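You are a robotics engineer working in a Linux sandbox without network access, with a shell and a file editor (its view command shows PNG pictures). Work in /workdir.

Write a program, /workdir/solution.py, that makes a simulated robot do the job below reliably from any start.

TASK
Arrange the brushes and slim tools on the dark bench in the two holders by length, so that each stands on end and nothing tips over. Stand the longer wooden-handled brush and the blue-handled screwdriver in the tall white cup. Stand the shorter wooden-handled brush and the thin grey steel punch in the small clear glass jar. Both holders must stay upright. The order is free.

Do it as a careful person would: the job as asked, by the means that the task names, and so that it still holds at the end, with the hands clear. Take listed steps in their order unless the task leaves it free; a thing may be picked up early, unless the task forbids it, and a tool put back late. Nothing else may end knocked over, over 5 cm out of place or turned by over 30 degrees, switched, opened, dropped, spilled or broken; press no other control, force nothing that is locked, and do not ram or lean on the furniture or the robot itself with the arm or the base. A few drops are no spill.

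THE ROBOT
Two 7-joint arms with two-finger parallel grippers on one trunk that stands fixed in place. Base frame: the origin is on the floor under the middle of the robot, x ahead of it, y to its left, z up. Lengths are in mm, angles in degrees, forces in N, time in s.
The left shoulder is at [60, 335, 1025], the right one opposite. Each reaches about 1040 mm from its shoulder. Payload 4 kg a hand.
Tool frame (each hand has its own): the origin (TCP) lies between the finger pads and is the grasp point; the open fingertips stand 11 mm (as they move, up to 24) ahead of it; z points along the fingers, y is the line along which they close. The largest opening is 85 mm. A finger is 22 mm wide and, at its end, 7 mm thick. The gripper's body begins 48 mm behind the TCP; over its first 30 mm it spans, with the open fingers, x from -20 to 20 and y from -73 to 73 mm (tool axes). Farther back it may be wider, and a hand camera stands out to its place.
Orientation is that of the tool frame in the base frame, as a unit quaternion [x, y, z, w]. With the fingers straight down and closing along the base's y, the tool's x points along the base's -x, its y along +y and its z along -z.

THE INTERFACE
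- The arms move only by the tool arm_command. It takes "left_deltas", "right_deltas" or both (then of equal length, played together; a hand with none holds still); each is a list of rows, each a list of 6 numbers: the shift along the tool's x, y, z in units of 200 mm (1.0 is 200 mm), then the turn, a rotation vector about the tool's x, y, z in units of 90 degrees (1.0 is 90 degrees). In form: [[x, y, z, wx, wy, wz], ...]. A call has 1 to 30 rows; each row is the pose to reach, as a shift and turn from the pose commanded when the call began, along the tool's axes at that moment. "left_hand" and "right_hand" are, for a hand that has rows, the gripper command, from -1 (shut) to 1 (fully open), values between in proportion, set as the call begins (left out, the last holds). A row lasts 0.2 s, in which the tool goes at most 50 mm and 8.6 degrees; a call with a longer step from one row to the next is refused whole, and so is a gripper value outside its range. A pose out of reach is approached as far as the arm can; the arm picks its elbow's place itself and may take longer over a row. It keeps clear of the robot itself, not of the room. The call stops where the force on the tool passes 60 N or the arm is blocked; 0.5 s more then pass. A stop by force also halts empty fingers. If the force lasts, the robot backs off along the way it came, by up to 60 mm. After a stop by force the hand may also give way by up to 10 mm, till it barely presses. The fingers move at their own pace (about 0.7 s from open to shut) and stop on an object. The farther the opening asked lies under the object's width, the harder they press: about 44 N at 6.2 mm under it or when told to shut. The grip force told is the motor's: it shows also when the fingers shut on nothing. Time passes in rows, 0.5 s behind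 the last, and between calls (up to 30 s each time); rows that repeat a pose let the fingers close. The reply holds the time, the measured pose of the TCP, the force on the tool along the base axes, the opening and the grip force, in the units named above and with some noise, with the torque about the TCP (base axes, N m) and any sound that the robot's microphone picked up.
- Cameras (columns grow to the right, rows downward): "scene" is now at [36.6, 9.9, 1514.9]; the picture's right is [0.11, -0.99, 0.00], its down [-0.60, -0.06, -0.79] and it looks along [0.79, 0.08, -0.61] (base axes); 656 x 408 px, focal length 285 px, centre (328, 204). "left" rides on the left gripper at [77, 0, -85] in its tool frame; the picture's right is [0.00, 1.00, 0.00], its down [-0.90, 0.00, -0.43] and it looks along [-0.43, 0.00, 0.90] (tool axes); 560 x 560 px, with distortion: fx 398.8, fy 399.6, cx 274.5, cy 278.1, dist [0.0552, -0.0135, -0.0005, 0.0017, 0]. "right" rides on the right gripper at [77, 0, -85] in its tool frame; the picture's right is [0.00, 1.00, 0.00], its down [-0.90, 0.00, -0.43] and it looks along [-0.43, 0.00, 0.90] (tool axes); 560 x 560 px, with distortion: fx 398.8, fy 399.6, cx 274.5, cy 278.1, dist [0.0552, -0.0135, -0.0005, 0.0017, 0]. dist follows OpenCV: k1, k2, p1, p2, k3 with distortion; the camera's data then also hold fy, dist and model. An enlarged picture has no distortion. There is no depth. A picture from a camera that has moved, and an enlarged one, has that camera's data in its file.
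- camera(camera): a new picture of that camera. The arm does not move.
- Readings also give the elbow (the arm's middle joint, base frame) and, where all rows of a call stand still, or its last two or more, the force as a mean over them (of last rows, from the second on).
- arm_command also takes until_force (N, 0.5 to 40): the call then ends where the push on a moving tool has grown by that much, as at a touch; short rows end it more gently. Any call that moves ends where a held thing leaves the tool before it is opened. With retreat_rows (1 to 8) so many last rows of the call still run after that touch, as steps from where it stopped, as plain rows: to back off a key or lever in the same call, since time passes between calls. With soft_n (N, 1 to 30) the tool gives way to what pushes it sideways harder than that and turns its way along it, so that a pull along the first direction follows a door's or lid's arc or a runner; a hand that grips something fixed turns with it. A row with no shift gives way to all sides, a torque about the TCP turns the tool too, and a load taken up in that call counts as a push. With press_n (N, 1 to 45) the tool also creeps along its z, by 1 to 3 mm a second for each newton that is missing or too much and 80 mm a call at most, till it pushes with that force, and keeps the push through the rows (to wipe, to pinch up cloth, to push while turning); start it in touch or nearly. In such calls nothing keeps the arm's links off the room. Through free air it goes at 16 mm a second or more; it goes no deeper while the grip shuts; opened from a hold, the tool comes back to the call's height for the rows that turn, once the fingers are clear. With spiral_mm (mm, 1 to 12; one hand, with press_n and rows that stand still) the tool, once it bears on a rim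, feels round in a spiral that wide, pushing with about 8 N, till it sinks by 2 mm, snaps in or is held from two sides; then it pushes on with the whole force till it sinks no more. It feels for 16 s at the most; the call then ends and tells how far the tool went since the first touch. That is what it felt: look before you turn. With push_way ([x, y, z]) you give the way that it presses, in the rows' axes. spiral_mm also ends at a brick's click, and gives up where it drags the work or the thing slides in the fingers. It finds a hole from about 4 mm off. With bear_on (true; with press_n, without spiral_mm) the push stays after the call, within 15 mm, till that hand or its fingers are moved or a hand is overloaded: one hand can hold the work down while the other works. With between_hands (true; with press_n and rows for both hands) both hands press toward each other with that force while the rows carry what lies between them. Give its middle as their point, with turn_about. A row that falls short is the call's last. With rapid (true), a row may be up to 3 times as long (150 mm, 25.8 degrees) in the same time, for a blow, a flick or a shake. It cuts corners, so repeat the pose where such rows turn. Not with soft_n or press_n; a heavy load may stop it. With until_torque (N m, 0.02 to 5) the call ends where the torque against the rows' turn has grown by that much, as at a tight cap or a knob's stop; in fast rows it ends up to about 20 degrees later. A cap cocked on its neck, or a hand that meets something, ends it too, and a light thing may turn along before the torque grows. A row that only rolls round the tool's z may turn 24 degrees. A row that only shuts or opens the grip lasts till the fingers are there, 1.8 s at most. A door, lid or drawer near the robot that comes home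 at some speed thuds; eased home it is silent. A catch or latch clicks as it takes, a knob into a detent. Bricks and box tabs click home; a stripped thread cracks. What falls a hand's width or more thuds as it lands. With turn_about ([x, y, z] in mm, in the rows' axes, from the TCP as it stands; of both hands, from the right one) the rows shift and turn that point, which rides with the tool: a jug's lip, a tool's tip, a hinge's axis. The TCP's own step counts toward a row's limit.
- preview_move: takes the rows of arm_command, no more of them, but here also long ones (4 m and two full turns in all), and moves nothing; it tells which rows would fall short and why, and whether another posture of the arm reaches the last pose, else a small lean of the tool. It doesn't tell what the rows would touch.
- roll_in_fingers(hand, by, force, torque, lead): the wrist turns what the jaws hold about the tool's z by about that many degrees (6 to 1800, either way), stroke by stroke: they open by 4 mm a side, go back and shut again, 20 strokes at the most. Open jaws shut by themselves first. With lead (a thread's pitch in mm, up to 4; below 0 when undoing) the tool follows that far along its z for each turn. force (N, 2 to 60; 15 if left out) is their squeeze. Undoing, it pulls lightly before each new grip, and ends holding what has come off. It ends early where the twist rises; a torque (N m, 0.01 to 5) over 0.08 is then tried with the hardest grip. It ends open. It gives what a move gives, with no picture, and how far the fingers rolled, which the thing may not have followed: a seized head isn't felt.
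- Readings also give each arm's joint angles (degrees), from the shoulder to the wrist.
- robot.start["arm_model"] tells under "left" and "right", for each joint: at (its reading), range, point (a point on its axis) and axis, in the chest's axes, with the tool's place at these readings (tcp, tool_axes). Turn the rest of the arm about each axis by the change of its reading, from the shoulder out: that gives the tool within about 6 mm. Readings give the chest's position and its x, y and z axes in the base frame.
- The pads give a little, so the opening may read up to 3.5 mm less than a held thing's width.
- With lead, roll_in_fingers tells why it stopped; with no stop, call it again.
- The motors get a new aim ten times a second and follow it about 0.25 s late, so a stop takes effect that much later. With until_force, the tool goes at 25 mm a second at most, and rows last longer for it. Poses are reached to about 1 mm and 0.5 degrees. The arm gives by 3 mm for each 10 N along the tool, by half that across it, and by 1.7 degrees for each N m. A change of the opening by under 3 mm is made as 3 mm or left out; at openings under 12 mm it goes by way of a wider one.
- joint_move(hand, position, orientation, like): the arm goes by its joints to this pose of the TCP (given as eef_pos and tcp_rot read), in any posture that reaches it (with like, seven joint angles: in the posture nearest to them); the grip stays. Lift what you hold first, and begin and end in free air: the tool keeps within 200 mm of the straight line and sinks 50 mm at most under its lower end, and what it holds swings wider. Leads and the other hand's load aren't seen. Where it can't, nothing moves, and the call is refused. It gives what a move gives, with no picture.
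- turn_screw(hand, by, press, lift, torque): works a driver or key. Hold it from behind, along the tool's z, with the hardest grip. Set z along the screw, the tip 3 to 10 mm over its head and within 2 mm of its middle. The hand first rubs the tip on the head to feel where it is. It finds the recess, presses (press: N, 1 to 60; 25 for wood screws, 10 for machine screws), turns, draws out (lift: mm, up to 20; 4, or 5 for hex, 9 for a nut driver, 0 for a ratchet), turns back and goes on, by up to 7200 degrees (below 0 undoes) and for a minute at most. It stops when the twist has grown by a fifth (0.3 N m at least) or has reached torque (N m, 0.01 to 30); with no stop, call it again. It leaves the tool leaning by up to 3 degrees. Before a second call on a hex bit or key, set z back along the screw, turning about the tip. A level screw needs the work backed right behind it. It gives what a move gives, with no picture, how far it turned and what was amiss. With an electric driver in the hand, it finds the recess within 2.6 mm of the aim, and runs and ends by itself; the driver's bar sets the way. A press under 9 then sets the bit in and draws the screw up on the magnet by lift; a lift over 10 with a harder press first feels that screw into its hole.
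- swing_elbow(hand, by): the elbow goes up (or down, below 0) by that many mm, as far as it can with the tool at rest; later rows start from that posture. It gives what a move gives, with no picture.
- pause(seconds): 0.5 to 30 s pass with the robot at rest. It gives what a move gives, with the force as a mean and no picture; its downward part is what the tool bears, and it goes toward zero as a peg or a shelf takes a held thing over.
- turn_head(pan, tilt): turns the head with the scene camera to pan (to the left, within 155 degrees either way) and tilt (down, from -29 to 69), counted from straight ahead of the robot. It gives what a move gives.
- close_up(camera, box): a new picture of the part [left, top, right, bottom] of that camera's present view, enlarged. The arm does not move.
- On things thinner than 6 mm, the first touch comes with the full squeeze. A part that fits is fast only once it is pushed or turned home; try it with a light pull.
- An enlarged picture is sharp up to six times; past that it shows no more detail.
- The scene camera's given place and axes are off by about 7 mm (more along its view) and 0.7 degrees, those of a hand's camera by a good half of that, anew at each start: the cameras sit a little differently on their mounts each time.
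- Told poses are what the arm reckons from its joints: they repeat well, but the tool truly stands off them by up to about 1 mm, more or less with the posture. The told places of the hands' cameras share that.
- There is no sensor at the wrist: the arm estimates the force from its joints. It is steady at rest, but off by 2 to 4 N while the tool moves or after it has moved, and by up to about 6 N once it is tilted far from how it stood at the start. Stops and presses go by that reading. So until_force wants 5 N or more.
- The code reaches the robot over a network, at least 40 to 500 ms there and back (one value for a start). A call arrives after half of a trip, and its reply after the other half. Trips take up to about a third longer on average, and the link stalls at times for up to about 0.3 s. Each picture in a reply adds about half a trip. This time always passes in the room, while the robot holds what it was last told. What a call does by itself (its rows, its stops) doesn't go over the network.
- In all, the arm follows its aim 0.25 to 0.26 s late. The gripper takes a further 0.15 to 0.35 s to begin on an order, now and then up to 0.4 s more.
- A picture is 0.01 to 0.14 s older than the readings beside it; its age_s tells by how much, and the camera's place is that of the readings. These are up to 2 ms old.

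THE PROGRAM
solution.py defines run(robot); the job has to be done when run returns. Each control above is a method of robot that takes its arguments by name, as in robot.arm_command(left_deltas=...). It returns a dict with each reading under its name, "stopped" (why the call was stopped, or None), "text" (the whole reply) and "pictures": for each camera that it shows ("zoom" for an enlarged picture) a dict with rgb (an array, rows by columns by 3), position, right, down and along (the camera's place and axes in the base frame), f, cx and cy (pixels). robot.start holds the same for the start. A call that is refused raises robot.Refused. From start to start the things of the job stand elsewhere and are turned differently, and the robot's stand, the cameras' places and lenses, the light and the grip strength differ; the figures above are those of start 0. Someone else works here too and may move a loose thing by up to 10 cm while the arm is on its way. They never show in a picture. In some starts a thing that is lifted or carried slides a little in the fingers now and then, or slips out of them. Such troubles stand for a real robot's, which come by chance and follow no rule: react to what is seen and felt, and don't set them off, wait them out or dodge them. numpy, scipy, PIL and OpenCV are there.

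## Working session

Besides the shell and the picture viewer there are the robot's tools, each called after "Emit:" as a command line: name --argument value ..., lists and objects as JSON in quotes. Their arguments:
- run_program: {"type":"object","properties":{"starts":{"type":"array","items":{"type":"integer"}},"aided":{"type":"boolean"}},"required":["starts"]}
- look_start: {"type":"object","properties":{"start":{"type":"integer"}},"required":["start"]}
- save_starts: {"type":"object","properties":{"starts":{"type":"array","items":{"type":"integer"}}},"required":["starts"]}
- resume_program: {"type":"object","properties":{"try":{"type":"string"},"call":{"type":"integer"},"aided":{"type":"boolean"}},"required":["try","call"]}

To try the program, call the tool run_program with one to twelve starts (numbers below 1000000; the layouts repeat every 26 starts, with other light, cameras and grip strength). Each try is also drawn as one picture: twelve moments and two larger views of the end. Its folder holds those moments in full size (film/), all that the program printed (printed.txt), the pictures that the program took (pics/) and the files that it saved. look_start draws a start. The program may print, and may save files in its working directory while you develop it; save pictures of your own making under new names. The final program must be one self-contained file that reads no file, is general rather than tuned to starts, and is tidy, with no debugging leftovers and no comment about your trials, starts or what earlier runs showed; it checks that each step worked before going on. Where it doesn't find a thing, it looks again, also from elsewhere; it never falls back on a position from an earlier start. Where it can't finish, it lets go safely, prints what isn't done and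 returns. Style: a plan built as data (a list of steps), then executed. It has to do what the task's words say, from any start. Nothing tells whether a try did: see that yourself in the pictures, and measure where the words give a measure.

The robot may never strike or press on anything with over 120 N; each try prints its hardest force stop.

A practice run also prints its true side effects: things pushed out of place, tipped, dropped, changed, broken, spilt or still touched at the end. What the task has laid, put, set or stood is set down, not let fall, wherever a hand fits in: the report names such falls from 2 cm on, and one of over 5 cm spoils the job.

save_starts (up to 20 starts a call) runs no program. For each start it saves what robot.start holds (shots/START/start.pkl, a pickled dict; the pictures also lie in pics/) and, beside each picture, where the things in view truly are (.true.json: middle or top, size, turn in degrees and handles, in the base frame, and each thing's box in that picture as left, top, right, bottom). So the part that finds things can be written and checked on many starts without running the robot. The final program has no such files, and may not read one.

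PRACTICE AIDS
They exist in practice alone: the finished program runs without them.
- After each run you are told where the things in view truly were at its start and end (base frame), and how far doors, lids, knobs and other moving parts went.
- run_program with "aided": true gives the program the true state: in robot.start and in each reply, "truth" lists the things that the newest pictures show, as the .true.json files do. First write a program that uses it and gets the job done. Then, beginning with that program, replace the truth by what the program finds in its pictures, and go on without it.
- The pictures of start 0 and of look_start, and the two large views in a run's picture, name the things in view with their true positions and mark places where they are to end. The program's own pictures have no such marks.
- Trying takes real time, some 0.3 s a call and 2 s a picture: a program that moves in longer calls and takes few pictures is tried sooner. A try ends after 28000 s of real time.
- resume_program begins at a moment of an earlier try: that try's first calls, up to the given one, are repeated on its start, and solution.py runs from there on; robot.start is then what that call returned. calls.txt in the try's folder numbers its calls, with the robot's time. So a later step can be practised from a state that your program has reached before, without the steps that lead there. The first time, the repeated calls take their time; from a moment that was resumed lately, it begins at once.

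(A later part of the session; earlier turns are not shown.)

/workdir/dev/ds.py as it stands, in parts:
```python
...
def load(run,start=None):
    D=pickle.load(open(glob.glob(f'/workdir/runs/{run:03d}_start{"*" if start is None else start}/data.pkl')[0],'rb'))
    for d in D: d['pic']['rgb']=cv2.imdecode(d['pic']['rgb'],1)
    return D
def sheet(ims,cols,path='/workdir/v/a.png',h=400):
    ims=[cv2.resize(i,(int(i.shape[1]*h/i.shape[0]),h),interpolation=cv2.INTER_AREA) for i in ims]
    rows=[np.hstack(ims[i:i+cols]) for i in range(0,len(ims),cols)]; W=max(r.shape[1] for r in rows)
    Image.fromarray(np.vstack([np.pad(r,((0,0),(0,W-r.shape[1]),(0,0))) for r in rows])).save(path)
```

```bash
cd /workdir && cat dev/t_plan.py dev/ds.py dev/tv.py dev/aided_eyes.py; ls /tmp/t*; for f in t8 t10; do echo "--- $f"; cat /tmp/$f* | head -80; done
```

```text
import sys,json,time; sys.path.insert(0,'/tmp')
from m import *
NAMES={'paste brush':'short brush','brass brush':'long brush','pin punch':'punch','screwdriver':'screwdriver','catch jar':'jar','condensate cup':'cup'}
def world_of(s):
    w=World()
    for c in ['scene','left','right']:
        for t in json.load(open(f'/workdir/shots/{s}/pics/000_{c}.true.json'))['things']:
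            n=NAMES[t['name']]
            w.places[n]=pose(None,[*t['centre'][:2],BENCH]) if n in HOLDERS else RODS[n].lying([*t['centre'][:2],t['yaw'],0])
            w.doubt[n]=3
    return w
if __name__=='__main__':
  for s in map(int,sys.argv[1:]):
    w=world_of(s); print('---',s)
    for rod,h in ((SHORT_BRUSH,JAR),(PUNCH,JAR),(LONG_BRUSH,CUP),(SCREWDRIVER,CUP)):
        t0=time.time(); L=w.places[rod.name]
        costs=insertion_costs(rod,L,h,w); t1=time.time()
        g=plan_direct(rod,L,costs,w)
        if g is None:
            c=np.mean([T[:2,3] for T in w.places.values()],0)
            spots=[(c+[x,y],lambda r,y:True) for x in range(-180,181,60) for y in range(-420,421,60)]
            r=plan_relay(rod,L,costs,w,spots)
            print('  relay',rod.name,len(costs),r and r.style,r and round(r.cost,1),round(time.time()-t1,1))
            if not r: continue
            c,at,q=plan_laying(r.style.hand,r.load,w,spots,costs,L); L=at@r.load.grip; print('     to',L[:3,3].round(),bearing(L[:3,0]).round())
            g=plan_direct(rod,L,costs,w)
        ins=plan_insertion(g.style.hand,g.load,h,w,g.joints)
        looks=plan_look(g.style.hand,w.places[h.name][:3,3]+UP*h.height,h.radius,w.without(rod.name),ins.joints,g.load,(50,38,62),(240,300))
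        try: rt=len(route(g.style.hand,g.joints,looks[0][1],hand_beads(0,g.load),w.without(rod.name))),len(route(g.style.hand,looks[0][1],ins.joints,hand_beads(0,g.load),w.without(rod.name)))
        except Exception as e: rt=repr(e)
        print(f' {rod.name:12s}',len(costs),g.style.hand,g.style.foot,g.style.tilt,g.style.skew,'c%.1f'%g.cost,g.joints.round().astype(int),ins.joints.round().astype(int),'slack %.1f'%ins.slack,len(looks),rt,'t %.1f %.1f'%(t1-t0,time.time()-t1))
        w.places[rod.name]=ins.rest@g.load.grip; w.inside[rod.name]=h.name
import pickle,cv2,glob,numpy as np
from PIL import Image
def load(run,start=None):
    D=pickle.load(open(glob.glob(f'/workdir/runs/{run:03d}_start{"*" if start is None else start}/data.pkl')[0],'rb'))
    for d in D: d['pic']['rgb']=cv2.imdecode(d['pic']['rgb'],1)
    return D
def sheet(ims,cols,path='/workdir/v/a.png',h=400):
    ims=[cv2.resize(i,(int(i.shape[1]*h/i.shape[0]),h),interpolation=cv2.INTER_AREA) for i in ims]
    rows=[np.hstack(ims[i:i+cols]) for i in range(0,len(ims),cols)]; W=max(r.shape[1] for r in rows)
    Image.fromarray(np.vstack([np.pad(r,((0,0),(0,W-r.shape[1]),(0,0))) for r in rows])).save(path)
import sys,time; sys.path.insert(0,'/workdir/dev'); sys.path.insert(0,'/tmp')
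from ds import *
from m import *
np.set_printoptions(suppress=True,precision=1,linewidth=170)
RUNS=[(9,1)]+[(10,s) for s in (0,4,7,8,10,11)]
def mounts(s):
    st=pickle.load(open(f'/workdir/shots/{s}/start.pkl','rb'))
    return {h:match_mount(View(st['pictures'][h]),pose(Rotation.from_quat(st[h+'_tcp_rot']).as_matrix(),st[h+'_eef_pos']),st[h+'_width'])[1] for h in HANDS}
def view_of(d,M,fingers=True):
    h=d['camera']
    if h=='scene': return View(d['pic'])
    v=View(d['pic'],d['poses'][h][:3,:3]@M[h])
    if fingers: hide_fingers(v,d['poses'][h],d['widths'][h])
    return v
def draw(v,rgb,items,z=2):
    im=cv2.resize(rgb,None,fx=z,fy=z,interpolation=cv2.INTER_CUBIC); im[cv2.resize(v.open,None,fx=z,fy=z)<.5]//=2
    for name,T in items:
        if T is None: continue
        P=holder_outline(v,HOLDERS[name],T[:2,3])[0] if name in HOLDERS else apply(T,outline(v,RODS[name],T)[0])
        for u in v.project(P): cv2.circle(im,tuple(int(k) for k in (u+.5)*z),1,(255,0,255),-1)
    return im

import pickle
DATA = []
LOG = []
NAMES={'paste brush':'short brush','brass brush':'long brush','pin punch':'punch','screwdriver':'screwdriver','catch jar':'jar','condensate cup':'cup'}
def TRACE(arm, control, arguments, reply, aim):
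    h = arm.hand
    extra = [l for l in reply['text'].split('\n') if not l.startswith(('t:', 'left_', 'right_', 'chest', 'head', 'left joints', 'right joints'))]
    like = arguments.get('like')
    LOG.append(f"{reply['t']} {control} {h} {reply[h+'_eef_pos']} e{(reply[h+'_eef_pos']-aim[:3,3]).round(1)} q{reply[h+'_joint angles']} " + (f"dq{np.abs(np.array(like)-reply[h+'_joint angles']).max():.0f} " if like else '') + f"ez{reply[h+'_elbow'][2]:.0f} w{reply[h+'_width']} gf{reply[h+'_gripper_force']} F{reply[h+'_wrist_force']} {extra or ''}")
def SAVE():
    for d in DATA: d['pic'] = dict(d['pic'], rgb=cv2.imencode('.png', d['pic']['rgb'])[1])
    pickle.dump(DATA, open('data.pkl', 'wb'))
    open('trace.txt', 'w').write('\n'.join(LOG) + '\n')
class Eyes:
    def __init__(self, robot, arms, world):
        self.robot, self.arms, self.world = robot, arms, world
    def shot(self, camera, kind, name, box=None, **more):
        r = self.robot.close_up(camera=camera, box=box) if box else self.robot.camera(camera=camera)
        truth = {NAMES[t['name']]: t for t in r['truth'] if t['name'] in NAMES}
        DATA.append(dict(kind=kind, name=name, camera=camera, pic=r['pictures']['zoom' if box else camera], truth=truth,
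                         poses={h: a.pose for h, a in self.arms.items()}, widths={h: a.width for h, a in self.arms.items()},
                         joints={h: a.joints for h, a in self.arms.items()}, places=dict(self.world.places), inside=dict(self.world.inside), **more))
        LOG.append(f'--- picture {len(DATA)-1} {kind} {name}')
        return truth
    def put(self, n, t):
        if n in self.world.inside: return
        self.world.places[n] = pose(None, [*t['centre'][:2], BENCH]) if n in HOLDERS else RODS[n].lying(*t['centre'][:2], t['yaw'])
        if n in RODS and t['tilt'] > 45 and len(RODS[n].rolls) > 1: self.world.places[n] = RODS[n].lying(*t['centre'][:2], t['yaw'], 90 if t['tilt'] < 135 else 180)
        self.world.doubt[n] = 2
    def survey(self):
        truth = self.shot('scene', 'wide', None)
        for n, t in truth.items(): self.put(n, t); print('   survey', n, t['centre'], t['yaw'], t['tilt'], t['foot_top_z'])
        pic = DATA[-1]['pic']
        for t in truth.values():
            d = np.array(t['centre']) - pic['position']; u = np.array([pic['cx'], pic['cy']]) + pic['f'] * np.array([d @ pic['right'], d @ pic['down']]) / (d @ pic['along'])
            t['box'] = [*(u - 20), *(u + 20)]
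        boxes = np.array([t['box'] for t in truth.values() if 'box' in t])
        lo, hi = boxes[:, :2].min(0) - 15, boxes[:, 2:].max(0) + 15
        if len(self.world.inside) < 4:
            for x in range(int(lo[0]), int(hi[0]), 190):
                x = int(np.clip(x, 0, 656 - 240)); y = int(np.clip((lo[1] + hi[1]) / 2 - 75, 0, 408 - 150))
                self.shot('scene', 'tile', None, [x, y, x + 240, y + 150])
        else:
            for n in HOLDERS:
                b = truth[n]['box']; x, y = int((b[0] + b[2]) / 2), int((b[1] + b[3]) / 2)
                self.shot('scene', 'end', n, [x - 64, y - 50, x + 64, y + 30])
    def find_holder(self, holder, arm):
        truth = self.shot(arm.hand, 'holder', holder.name, load=arm.load and (arm.load.rod.name, arm.load.grip, arm.load.foot))
        if arm.load: self.report(arm.load, arm, 'look', truth)
        for n in HOLDERS:
            if n in truth: self.put(n, truth[n])
        for n, h in self.world.inside.items():
            if h == holder.name and n in truth:
                print('   in holder', n, truth[n]['centre'], truth[n]['yaw'], truth[n]['tilt'], truth[n]['foot_top_z'], 'expected', self.world.places[n][:3, 3].round())
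        return True
    def find_lying(self, rod, arm):
        truth = self.shot(arm.hand, 'lying', rod.name)
        if rod.name not in truth: raise Trouble('not seen')
        self.put(rod.name, truth[rod.name])
    def report(self, load, arm, stage, truth):
        t = truth.get(load.rod.name)
        if t:
            c = (np.linalg.inv(arm.pose @ load.grip) @ np.append(t['centre'], 1))[:3]
            print(f"   {stage:7s} off {c.round(1)} w {arm.width} yaw {t['yaw']} tilt {t['tilt']} z {t['foot_top_z']}")
    def check_grip(self, load, arm, stage):
        self.report(load, arm, stage, self.shot(arm.hand, stage, load.rod.name, load=(load.rod.name, load.grip, load.foot)))
    def free_spots(self):
        pts = np.array([T[:2, 3] for n, T in self.world.places.items()], np.float32)
        hull = cv2.convexHull(pts)
        return [(np.array([x, y], float), lambda r, a: True) for x in range(300, 900, 40) for y in range(-600, 900, 40) if cv2.pointPolygonTest(hull, (x, y), True) > -20]
/tmp/t1.py
/tmp/t10.py
/tmp/t11.py
/tmp/t2.py
/tmp/t3.py
/tmp/t4.py
/tmp/t5.py
/tmp/t6.py
/tmp/t7.py
/tmp/t8.py
/tmp/t9.py
--- t8
import sys; sys.path.insert(0,'/workdir/dev')
from tv import *
ims=[]
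pics=[load(run,s)[0]['pic'] for run,s in RUNS]+[pickle.load(open(f'/workdir/shots/{s}/start.pkl','rb'))['pictures']['scene'] for s in (2,3,5,6,9,12)]
for p in pics[:12]:
    v=View(p); P=bench_outline(v)[:,0]
    im=p['rgb'].copy(); cv2.polylines(im,[v.project(np.c_[P,np.full(len(P),BENCH)]).astype(np.int32)],True,(255,0,255),1); ims.append(im)
    print(cv2.minAreaRect(P))
sheet(ims,3,'/workdir/v/a.png',408)
--- t10
import sys; sys.path.insert(0,'/workdir/dev')
from tv import *
ims=[]
def inside(P,pts,m):
    return np.array([cv2.pointPolygonTest(P,tuple(map(float,p)),True)>m for p in pts])
for run,s in RUNS:
    D=load(run,s); P=bench_outline(View(D[0]['pic'])); print(s,P.round().tolist())
    pic=mosaic([d['pic'] for d in D[1:3]]); t0=time.time(); v=View(pic); items=[]
    spots=grid(np.array([60.,0]),1400,4); spots=spots[(np.min([np.linalg.norm(spots-SHOULDER[h][:2],axis=1) for h in HANDS],0)<1050)&(spots[:,0]>0)]
    spots=spots[inside(P,spots,0)]; out=[]
    for n in ('cup','long brush','short brush','screwdriver','jar','punch'):
        t0=time.time()
        f=(lambda: match_holder(v,HOLDERS[n],spots)) if n in HOLDERS else (lambda: match_lying(v,RODS[n],spots))
        q,T=f(); dt=time.time()-t0; t=D[0]['truth'].get(n) or D[3]['truth'][n]; items.append((n,T))
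        e=T[:2,3]-t['centre'][:2]
        for c in ([HOLDERS[n].corners] if n in HOLDERS else [p.corners for p in RODS[n].parts]): v.hide(v.covered(apply(T,c),3))
        print(f"   {n:12s} q{q:.2f}",e,'yaw %.0f'%wrapped(bearing(T[:3,0])-t['yaw']) if n in RODS else '','roll %.0f'%np.degrees(np.arctan2(T[2,1],T[2,2])),(lambda r:'second %.2f %s'%(r[0],None if r[1] is None else r[1][:2,3]))(f()),'t%.1f'%dt)
    v.open[:]=1
    ims.append(draw(v,pic['rgb'],items,1))
sheet(ims,2,'/workdir/v/a.png',350)
```

```bash
cd /workdir && for f in t1 t3 t5 t7 t11; do echo "--- $f"; cat /tmp/$f.py | head -70; done; python -c "
import pickle
s=pickle.load(open('shots/4/start.pkl','rb'))
print(s.keys()); print({k:(v if k!='rgb' else v.shape) for k,v in s['pictures']['left'].items()}); print({k:(v if k!='rgb' else v.shape) for k,v in s['pictures']['scene'].items()})"
```

```text
--- t1
import sys; sys.path.insert(0,'/workdir/dev')
from tv import *
rng=np.random.default_rng(1); E=[]
for run,s in RUNS:
    D=load(run,s); M=mounts(s)
    for i,d in enumerate(D):
        if d['kind']=='lying':
            t=d['truth'][d['name']]; rod=RODS[d['name']]; v=view_of(d,M); t0=time.time()
            q,T=match_lying(v,rod,grid(np.array(t['centre'][:2])+rng.normal(0,15,2),150,3))
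            R=d['poses'][d['camera']][:3,:3]; f=unit((R[:,0]+R[:,2]*.3)*[1,1,0]); e=T[:3,3]-t['centre']
            e=np.array([e@f,e@np.cross(UP,f)]); E.append([*e,v.origin[2]])
            print(s,i,d['camera'][0],f"{d['name']:12s} q{q:.2f}",e,'yaw %.1f'%wrapped(bearing(T[:3,0])-t['yaw']),'roll %.0f'%np.degrees(np.arctan2(T[2,1],T[2,2])),'h%.0f'%(v.origin[2]-860),'t%.1f'%(time.time()-t0))
E=np.array(E); print(E.mean(0),E.std(0))
--- t3
import sys; sys.path.insert(0,'/workdir/dev')
from tv import *
rng=np.random.default_rng(1); E=[]
for run,s in RUNS:
    D=load(run,s); M=mounts(s); row=[]
    for i,d in enumerate(D):
        if d['kind']=='holder':
            t=d['truth'][d['name']]; h=HOLDERS[d['name']]; v=view_of(d,M); t0=time.time()
            if d.get('load'):
                for p in RODS[d['load'][0]].parts: v.hide(v.covered(apply(d['poses'][d['camera']]@d['load'][1],p.corners),8))
            q,T=match_holder(v,h,grid(np.array(t['centre'][:2])+rng.normal(0,15,2),140,2))
            f=unit((T[:3,3]-v.origin)*[1,1,0]); e=T[:3,3]-t['centre']; e=np.array([e@f,e@np.cross(UP,f)]); E.append([*e,h is CUP,bool(d.get('load'))])
            row.append(f"{i}{d['camera'][0]}{'L' if d.get('load') else ''} {d['name']} {q:.2f} {e[0]:.1f},{e[1]:.1f}")
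    print(s,' | '.join(row),'t%.1f'%(time.time()-t0))
E=np.array(E)
for c in (0,1):
  for l in (0,1): k=(E[:,2]==c)&(E[:,3]==l); print(c,l,np.median(E[k,:2],0),E[k,:2].std(0))
--- t5
import sys; sys.path.insert(0,'/workdir/dev')
from tv import *
for run,s in RUNS:
    D=load(run,s); M=mounts(s); last=None
    for i,d in enumerate(D):
        if d.get('load') and d['kind'] in ('closed','lifted','holder','approach','hover'):
            n,g,f=d['load']; rod=RODS[n]; t=d['truth'].get(n)
            if not t: continue
            v=view_of(d,M); tool=d['poses'][d['camera']]; t0=time.time()
            q,G=match_held(v,tool,Load(rod,g,f,0))
            Ti=np.linalg.inv(tool@g)
            tr=apply(Ti,np.array([t['centre']],float))[0]; fit=(Ti@tool@G)[:3,3]
            pitch=np.degrees(np.arcsin((np.linalg.inv(g)@G)[2,0]))
            print(s,i,f"{n:12s} {d['kind']:9s} q{q:.2f} true",tr,'fit',fit,'pitch %.1f'%pitch,'ttilt',t['tilt'], 'mtilt %.1f fit %.1f'%tuple(np.degrees(np.arccos(X[2,2])) for X in (tool@g,tool@G)),'t%.1f'%(time.time()-t0))
--- t7
import sys; sys.path.insert(0,'/workdir/dev')
from tv import *
ims=[]
L=len(sys.argv)>1
for run,s in RUNS:
    D=load(run,s); M=mounts(s)
    for i,d in enumerate(D):
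        if d['kind']=='holder' and bool(d.get('load'))==L and d['name'] in d['inside'].values():
            v=view_of(d,M); h=HOLDERS[d['name']]; t0=time.time()
            if L:
                for p in RODS[d['load'][0]].parts: v.hide(v.covered(apply(d['poses'][d['camera']]@d['load'][1],p.corners),8))
            q,H=match_holder(v,h,grid(np.array(d['truth'][d['name']]['centre'][:2]),20,2))
            if h is CUP:
                P=apply(H,h.corners); v.hide(v.covered(P)-v.covered(P[len(P)//2:]))
            items=[]
            for n,hn in d['inside'].items():
                if hn==h.name:
                    t0=time.time(); q,T=match_standing(v,RODS[n],h,H[:3,3]); items.append((n,T)); t=d['truth'].get(n)
                    if t: print(s,i,f"{n:12s} q{q:.2f}",T[:3,3]-t['centre'],'yaw %.0f/%.0f tilt %.0f/%.0f'%(bearing(T[:3,0]),t['yaw'],np.degrees(np.arccos(T[2,2])),t['tilt']),'foot',-np.sign(T[2,0]),-np.sign(d['places'][n][2,0]),'t%.1f'%(time.time()-t0))
            for n in RODS:
                if n not in d['inside'] and (n in ('punch','short brush'))==(h is JAR):
                    print('      absent',n,'q%.2f'%match_standing(v,RODS[n],h,H[:3,3])[0])
            c=np.array([*H[:2,3],h.top]); u=(2*v.project(c)).astype(int); r=320 if h is CUP else 200
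            im=np.pad(draw(v,d['pic']['rgb'],items,2),((r,r),(r,r),(0,0)))[u[1]:u[1]+2*r,u[0]:u[0]+2*r]
            im=cv2.resize(im,(330,330),interpolation=cv2.INTER_AREA); cv2.putText(im,f'{s}/{i}',(5,18),0,.6,(255,255,0),2); ims.append(im)
sheet(ims,6,'/workdir/v/a.png',330)
--- t11
import sys; sys.path.insert(0,'/workdir/dev')
from tv import *
for run,s in RUNS:
    D=load(run,s); M=mounts(s); row=[]
    for i,d in enumerate(D):
        if d['kind'] in ('approach','hover','half','deep','rest'):
            n,g,f=d['load']; h=JAR if n in ('punch','short brush') else CUP; v=view_of(d,M)
            for p in RODS[n].parts: v.hide(v.covered(apply(d['poses'][d['camera']]@g,p.corners),8))
            c=d['places'][h.name][:2,3]
            P,Dr,W=holder_outline(v,h,c); share=(v.sample(v.open,v.project(P))*W).sum()/W.sum()
            def best(c): 
                sp=grid(c,4,1); return v.match(0,*holder_outline(v,h,sp),least=0.08).max()
            wrong=[best(c+r*heading(a)[:2]) for r in (25,50,90) for a in range(0,360,45)]
            row.append(f"{d['kind'][:2]} {share:.2f} {best(c):.2f}/{max(wrong):.2f}")
            if d['kind']=='rest': print(s,f'{n:12s}',' | '.join(row)); row=[]
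dict_keys(['stopped', 'text', 't', 'left_eef_pos', 'left_tcp_rot', 'left_wrist_force', 'left_moment', 'left_width', 'left_gripper_force', 'left_joint angles', 'left_elbow', 'right_eef_pos', 'right_tcp_rot', 'right_wrist_force', 'right_moment', 'right_width', 'right_gripper_force', 'right_joint angles', 'right_elbow', 'chest position', 'chest axes', 'head pan, tilt', 'pictures', 'arm_model'])
{'position': array([ 270.3,  302.1, 1285. ]), 'right': array([ 7.0e-04,  1.0e+00, -1.6e-03]), 'down': array([0.9026, 0.    , 0.4306]), 'along': array([ 0.4306, -0.0018, -0.9026]), 'f': 398.8, 'cx': 274.5, 'cy': 278.1, 'fy': 399.6, 'dist': array([ 0.0552, -0.0135, -0.0005,  0.0017,  0.    ]), 'model': 'radial', 'age_s': 0.049, 'rgb': (560, 560, 3)}
{'position': array([  25.4,   26. , 1500.4]), 'right': array([ 0.3047, -0.9525,  0.    ]), 'down': array([-0.6935, -0.2219, -0.6854]), 'along': array([ 0.6528,  0.2088, -0.7281]), 'f': 266.4, 'cx': 328.0, 'cy': 204.0, 'age_s': 0.027, 'rgb': (408, 656, 3)}
```

```bash
cd /workdir && cat > /tmp/u1.py <<'E'
import sys; sys.path.insert(0,'/workdir/dev')
from ds import *
ims=[load(r,s)[0]['pic']['rgb'] for r,s in [(9,1)]+[(10,s) for s in (0,4,7,8,10,11)]]+[pickle.load(open(f'/workdir/shots/{s}/start.pkl','rb'))['pictures']['scene']['rgb'] for s in (2,3)]
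sheet(ims,3,'/workdir/v/a.png',408)
E
python /tmp/u1.py; head -60 runs/010_start0/trace.txt | cut -c1-260
```

```text
3.8 joint_move left [377.1, 452.9, 1193.4] e[-0.   0.4 -0.3] q[-24.0, 4.4, -2.7, 74.9, 0.0, 100.8, 112.9] dq6 ez1444 w85.1 gf0.1 F[-0.4, -0.2, -0.8] 
7.7 joint_move left [269.6, 610.9, 1186.3] e[-0.6 -0.   0.5] q[-52.8, 5.3, 1.1, 75.1, -0.4, 99.3, 57.4] dq5 ez1444 w85.1 gf0.1 F[0.9, 1.6, -0.1] 
11.6 joint_move left [90.8, 688.4, 1177.7] e[-0.2 -0.6 -0.1] q[-82.4, 6.5, 3.5, 75.3, -0.6, 98.2, 0.8] dq4 ez1443 w85.1 gf0.1 F[1.0, 1.4, -0.3] 
14.4 joint_move right [443.4, -282.8, 1195.8] e[ 0.5 -0.7 -0.2] q[6.6, 11.0, -0.2, 66.7, 0.0, 102.5, 106.8] dq1 ez1438 w85.1 gf0.1 F[0.0, 0.6, -1.2] 
17.3 joint_move right [406.1, -483.2, 1190.4] e[-0.1 -0.6  0.1] q[-22.3, 9.5, 2.3, 69.5, -0.3, 101.0, 71.7] dq3 ez1440 w85.1 gf0.1 F[-0.3, -0.3, 0.6] 
20.2 joint_move right [274.6, -631.1, 1184.1] e[-0.3  0.1 -0.1] q[-51.8, 8.2, 3.8, 72.3, -0.7, 99.7, 36.9] dq4 ez1441 w85.1 gf0.0 F[0.4, 0.2, -0.1] 
23.0 joint_move right [90.4, -689.2, 1178.1] e[-0.6 -0.2  0.3] q[-82.8, 6.8, 3.2, 75.0, -0.5, 98.4, 1.1] dq3 ez1443 w85.1 gf0.0 F[0.8, -0.4, -0.6] 
--- picture 0 wide None
--- picture 1 tile None
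--- picture 2 tile None
26.3 arm_command left [90.9, 689.4, 1177.9] e[-0.1  0.4  0.1] q[-82.4, 6.7, 3.6, 75.1, -0.5, 98.2, 0.9] ez1443 w85.1 gf0.0 F[1.3, 1.4, 0.3] 
28.9 joint_move left [380.4, 764.6, 1152.3] e[ 0.5 -0.1  0. ] q[-52.5, 22.9, 1.7, 59.2, -0.2, 85.9, 1.0] dq1 ez1412 w85.1 gf0.0 F[0.8, 1.1, 0.0] 
31.5 joint_move left [709.1, 589.2, 1110.4] e[ 0.8 -0.1  0.5] q[-21.9, 38.8, -0.9, 43.7, 1.3, 73.9, 0.3] dq2 ez1353 w85.1 gf0.1 F[-0.2, 1.0, -0.1] 
34.8 joint_move left [878.4, 188.3, 1055.2] e[-0.6  1.3  0.4] q[9.5, 53.5, -0.5, 30.6, 0.2, 60.4, 0.4] dq1 ez1275 w85.1 gf0.1 F[1.5, -0.9, -0.4] 
--- picture 3 holder jar
38.7 arm_command left [878.8, 187.2, 1054.9] e[-0.2  0.2  0.1] q[9.6, 53.6, -0.5, 30.4, 0.3, 60.5, 0.3] ez1274 w55.2 gf0.0 F[2.0, 0.3, -1.2] 
40.4 joint_move left [879.2, 194.0, 1094.9] e[ 0.2  0.2 -0.7] q[9.1, 56.2, -0.4, 17.6, -0.1, 70.9, 0.9] dq1 ez1259 w55.2 gf0.1 F[1.4, 2.6, -2.1] 
43.0 joint_move left [767.4, 161.1, 1077.9] e[-0.5 -0.3 -0.3] q[7.8, 41.5, -1.9, 46.4, -10.6, 66.7, 30.3] dq2 ez1340 w55.2 gf0.1 F[1.5, 1.5, -1.3] 
45.6 joint_move left [623.7, 138.3, 1059.8] e[0.3 0.5 0.2] q[7.0, 27.3, -1.4, 74.2, -22.9, 63.5, 60.2] dq2 ez1399 w55.2 gf0.2 F[2.4, 1.0, -0.7] 
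47.0 joint_move left [623.1, 137.9, 1019.3] e[-0.3  0.1 -0.3] q[6.5, 28.8, -2.3, 79.3, -23.8, 57.3, 62.8] dq2 ez1394 w55.2 gf0.0 F[-0.5, 0.6, 0.2] 
--- picture 4 lying short brush
49.6 arm_command left [623.1, 137.6, 1019.9] e[-0.3 -0.2  0.3] q[6.5, 28.8, -2.3, 79.3, -23.8, 57.4, 62.8] ez1394 w30.4 gf0.0 F[-0.5, 0.6, 0.2] 
51.5 arm_command left [623.2, 138.3, 929.0] e[-0.2  0.5 -0.6] q[5.6, 34.2, -3.6, 88.2, -27.7, 44.4, 70.2] ez1373 w30.4 gf0.0 F[-0.4, 1.6, -0.4] 
--- picture 5 lying short brush
54.6 arm_command left [623.6, 137.8, 895.7] e[ 0.2 -0.   0.1] q[4.8, 36.8, -5.1, 90.5, -28.8, 39.6, 72.7] ez1362 w30.4 gf0.0 F[0.0, 2.0, -0.3] 
56.3 arm_command left [623.4, 137.8, 889.7] e[ 0.  -0.   0.1] q[4.6, 37.4, -5.4, 90.9, -29.0, 38.8, 73.2] ez1360 w30.4 gf0.1 F[0.1, 2.4, 0.8] 
--- picture 6 open short brush
58.9 arm_command left [623.6, 137.8, 890.0] e[ 0.2 -0.   0.4] q[4.6, 37.4, -5.4, 90.9, -29.0, 38.8, 73.2] ez1360 w12.1 gf43.6 F[0.2, 2.3, 0.6] 
--- picture 7 closed short brush
61.3 arm_command left [623.2, 137.9, 929.8] e[-0.2  0.1  0.2] q[5.3, 34.1, -4.1, 88.2, -27.2, 44.3, 69.8] ez1373 w12.1 gf44.0 F[-0.3, 2.2, -2.2] 
--- picture 8 raised short brush
63.8 arm_command left [623.7, 137.7, 1019.7] e[ 0.3 -0.1  0.1] q[6.4, 28.8, -2.5, 79.3, -23.6, 57.3, 62.7] ez1393 w12.1 gf43.7 F[-0.2, 1.7, -2.3] 
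--- picture 9 lifted short brush
66.5 joint_move left [624.2, 145.1, 1110.8] e[0.  0.9 1.1] q[6.1, 26.4, -1.8, 66.3, -21.5, 71.9, 57.1] dq2 ez1402 w12.1 gf43.3 F[0.1, 0.8, -2.8] 
68.6 joint_move left [772.2, 196.6, 1073.3] e[0.3 0.1 0.3] q[4.1, 35.5, -1.1, 62.2, -17.0, 50.3, 48.2] dq1 ez1367 w12.1 gf44.1 F[0.5, 0.3, -0.9] 
70.9 joint_move left [893.4, 262.3, 1052.8] e[ 0.5 -0.1  0.4] q[1.7, 44.9, -0.9, 57.5, -12.5, 29.4, 39.3] dq1 ez1323 w12.1 gf43.7 F[-0.1, 0.5, -1.0] 
--- picture 10 holder jar
75.1 joint_move left [896.9, 243.6, 1050.8] e[ 0.2  0.3 -0.4] q[-1.7, 46.6, -3.8, 56.5, -27.1, 30.9, -8.2] dq2 ez1314 w12.1 gf43.8 F[1.6, 1.0, 0.0] 
78.7 joint_move left [901.8, 223.0, 1063.2] e[-0.4  1.1  0.6] q[-5.4, 48.4, -8.6, 54.9, -38.7, 32.8, -57.9] dq1 ez1305 w12.1 gf43.5 F[1.2, -0.2, -0.2] 
82.3 joint_move left [910.1, 208.4, 1087.4] e[-0.   0.3  0.5] q[-7.9, 50.0, -11.0, 53.4, -52.2, 34.9, -107.0] dq2 ez1296 w12.1 gf44.1 F[-0.5, 0.1, -2.6] 
--- picture 11 approach short brush
84.7 arm_command left [946.5, 182.0, 1086.7] e[-0.4 -0.1 -0.2] q[-2.8, 56.2, -5.6, 39.9, -48.7, 38.9, -116.2] ez1259 w12.1 gf43.5 F[0.2, 0.6, -1.7] 
--- picture 12 hover short brush
88.8 arm_command left [947.1, 182.7, 1040.7] e[0.2 0.6 0. ] q[-4.3, 58.1, -9.6, 44.9, -51.5, 33.8, -108.6] ez1248 w12.1 gf43.6 F[2.5, -1.1, -0.6] 
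--- picture 13 half short brush
92.9 arm_command left [946.7, 182.3, 993.7] e[-0.2  0.2 -0.7] q[-6.0, 60.9, -14.0, 48.6, -54.2, 29.1, -100.8] ez1231 w12.1 gf43.5 F[0.8, -0.1, 0.2] 
--- picture 14 deep short brush
96.1 arm_command left [959.7, 200.0, 990.3] e[ 0.3  0.2 -0.2] q[-7.2, 66.2, -11.0, 37.1, -53.7, 40.4, -112.7] ez1196 w12.1 gf44.0 F[0.1, -0.9, -1.0] 
99.3 arm_command left [959.4, 199.8, 986.4] e[ 0.  -0.  16.9] q[-7.2, 66.5, -11.2, 37.3, -53.9, 40.2, -112.4] ez1194 w12.1 gf43.9 F[-1.1, 1.2, 0.8] ["stopped in row 12 (left hand): the force on the tool changed by as much as was asked; the commanded pose now l
--- picture 15 rest short brush
101.6 arm_command left [959.4, 200.5, 986.3] e[ 0.   0.7 -0.1] q[-7.3, 66.5, -11.2, 37.2, -53.9, 40.3, -112.4] ez1194 w22.0 gf0.1 F[-1.3, 0.9, 0.8] 
104.7 arm_command left [911.2, 240.2, 1026.8] e[-0.4 -0.1  0. ] q[-13.7, 56.7, -15.0, 52.0, -56.2, 39.5, -105.6] ez1257 w22.0 gf0.0 F[1.6, 1.4, -0.3] 
--- picture 16 away short brush
107.6 arm_command left [911.2, 240.7, 1026.6] e[-0.4  0.4 -0.2] q[-13.7, 56.8, -14.8, 51.8, -56.1, 39.8, -105.9] ez1257 w85.1 gf0.1 F[0.2, -1.0, -1.0] 
111.5 joint_move left [899.9, 237.0, 1022.8] e[-0.  -0.1  0.4] q[-11.3, 54.6, -11.5, 52.0, -50.3, 41.0, -50.4] dq2 ez1269 w85.1 gf0.1 F[1.2, -0.5, -1.0] 
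115.5 joint_move left [887.1, 233.0, 1024.5] e[ 0.1  0.2 -0.3] q[-7.4, 51.7, -5.2, 53.2, -47.8, 42.5, 6.4] dq1 ez1286 w85.1 gf0.0 F[0.7, 0.8, 0.1] 
119.3 joint_move left [874.3, 234.2, 1031.2] e[-0.2  0.4 -0.1] q[-4.4, 49.1, -1.6, 53.3, -41.5, 44.1, 61.1] dq2 ez1300 w85.1 gf0.1 F[2.6, 1.9, -0.9] 
--- picture 17 holder jar
122.4 arm_command left [874.3, 234.4, 1031.1] e[-0.2  0.6 -0.2] q[-4.5, 49.1, -1.6, 53.3, -41.5, 44.1, 61.1] ez1300 w55.2 gf0.1 F[2.6, 1.8, -1.0] 
124.3 joint_move left [874.8, 241.2, 1120.6] e[ 0.1 -0.1 -0.3] q[-4.7, 47.7, -0.9, 39.7, -34.7, 56.3, 49.8] dq1 ez1308 w55.2 gf0.1 F[0.6, 0.0, -0.4] 
```

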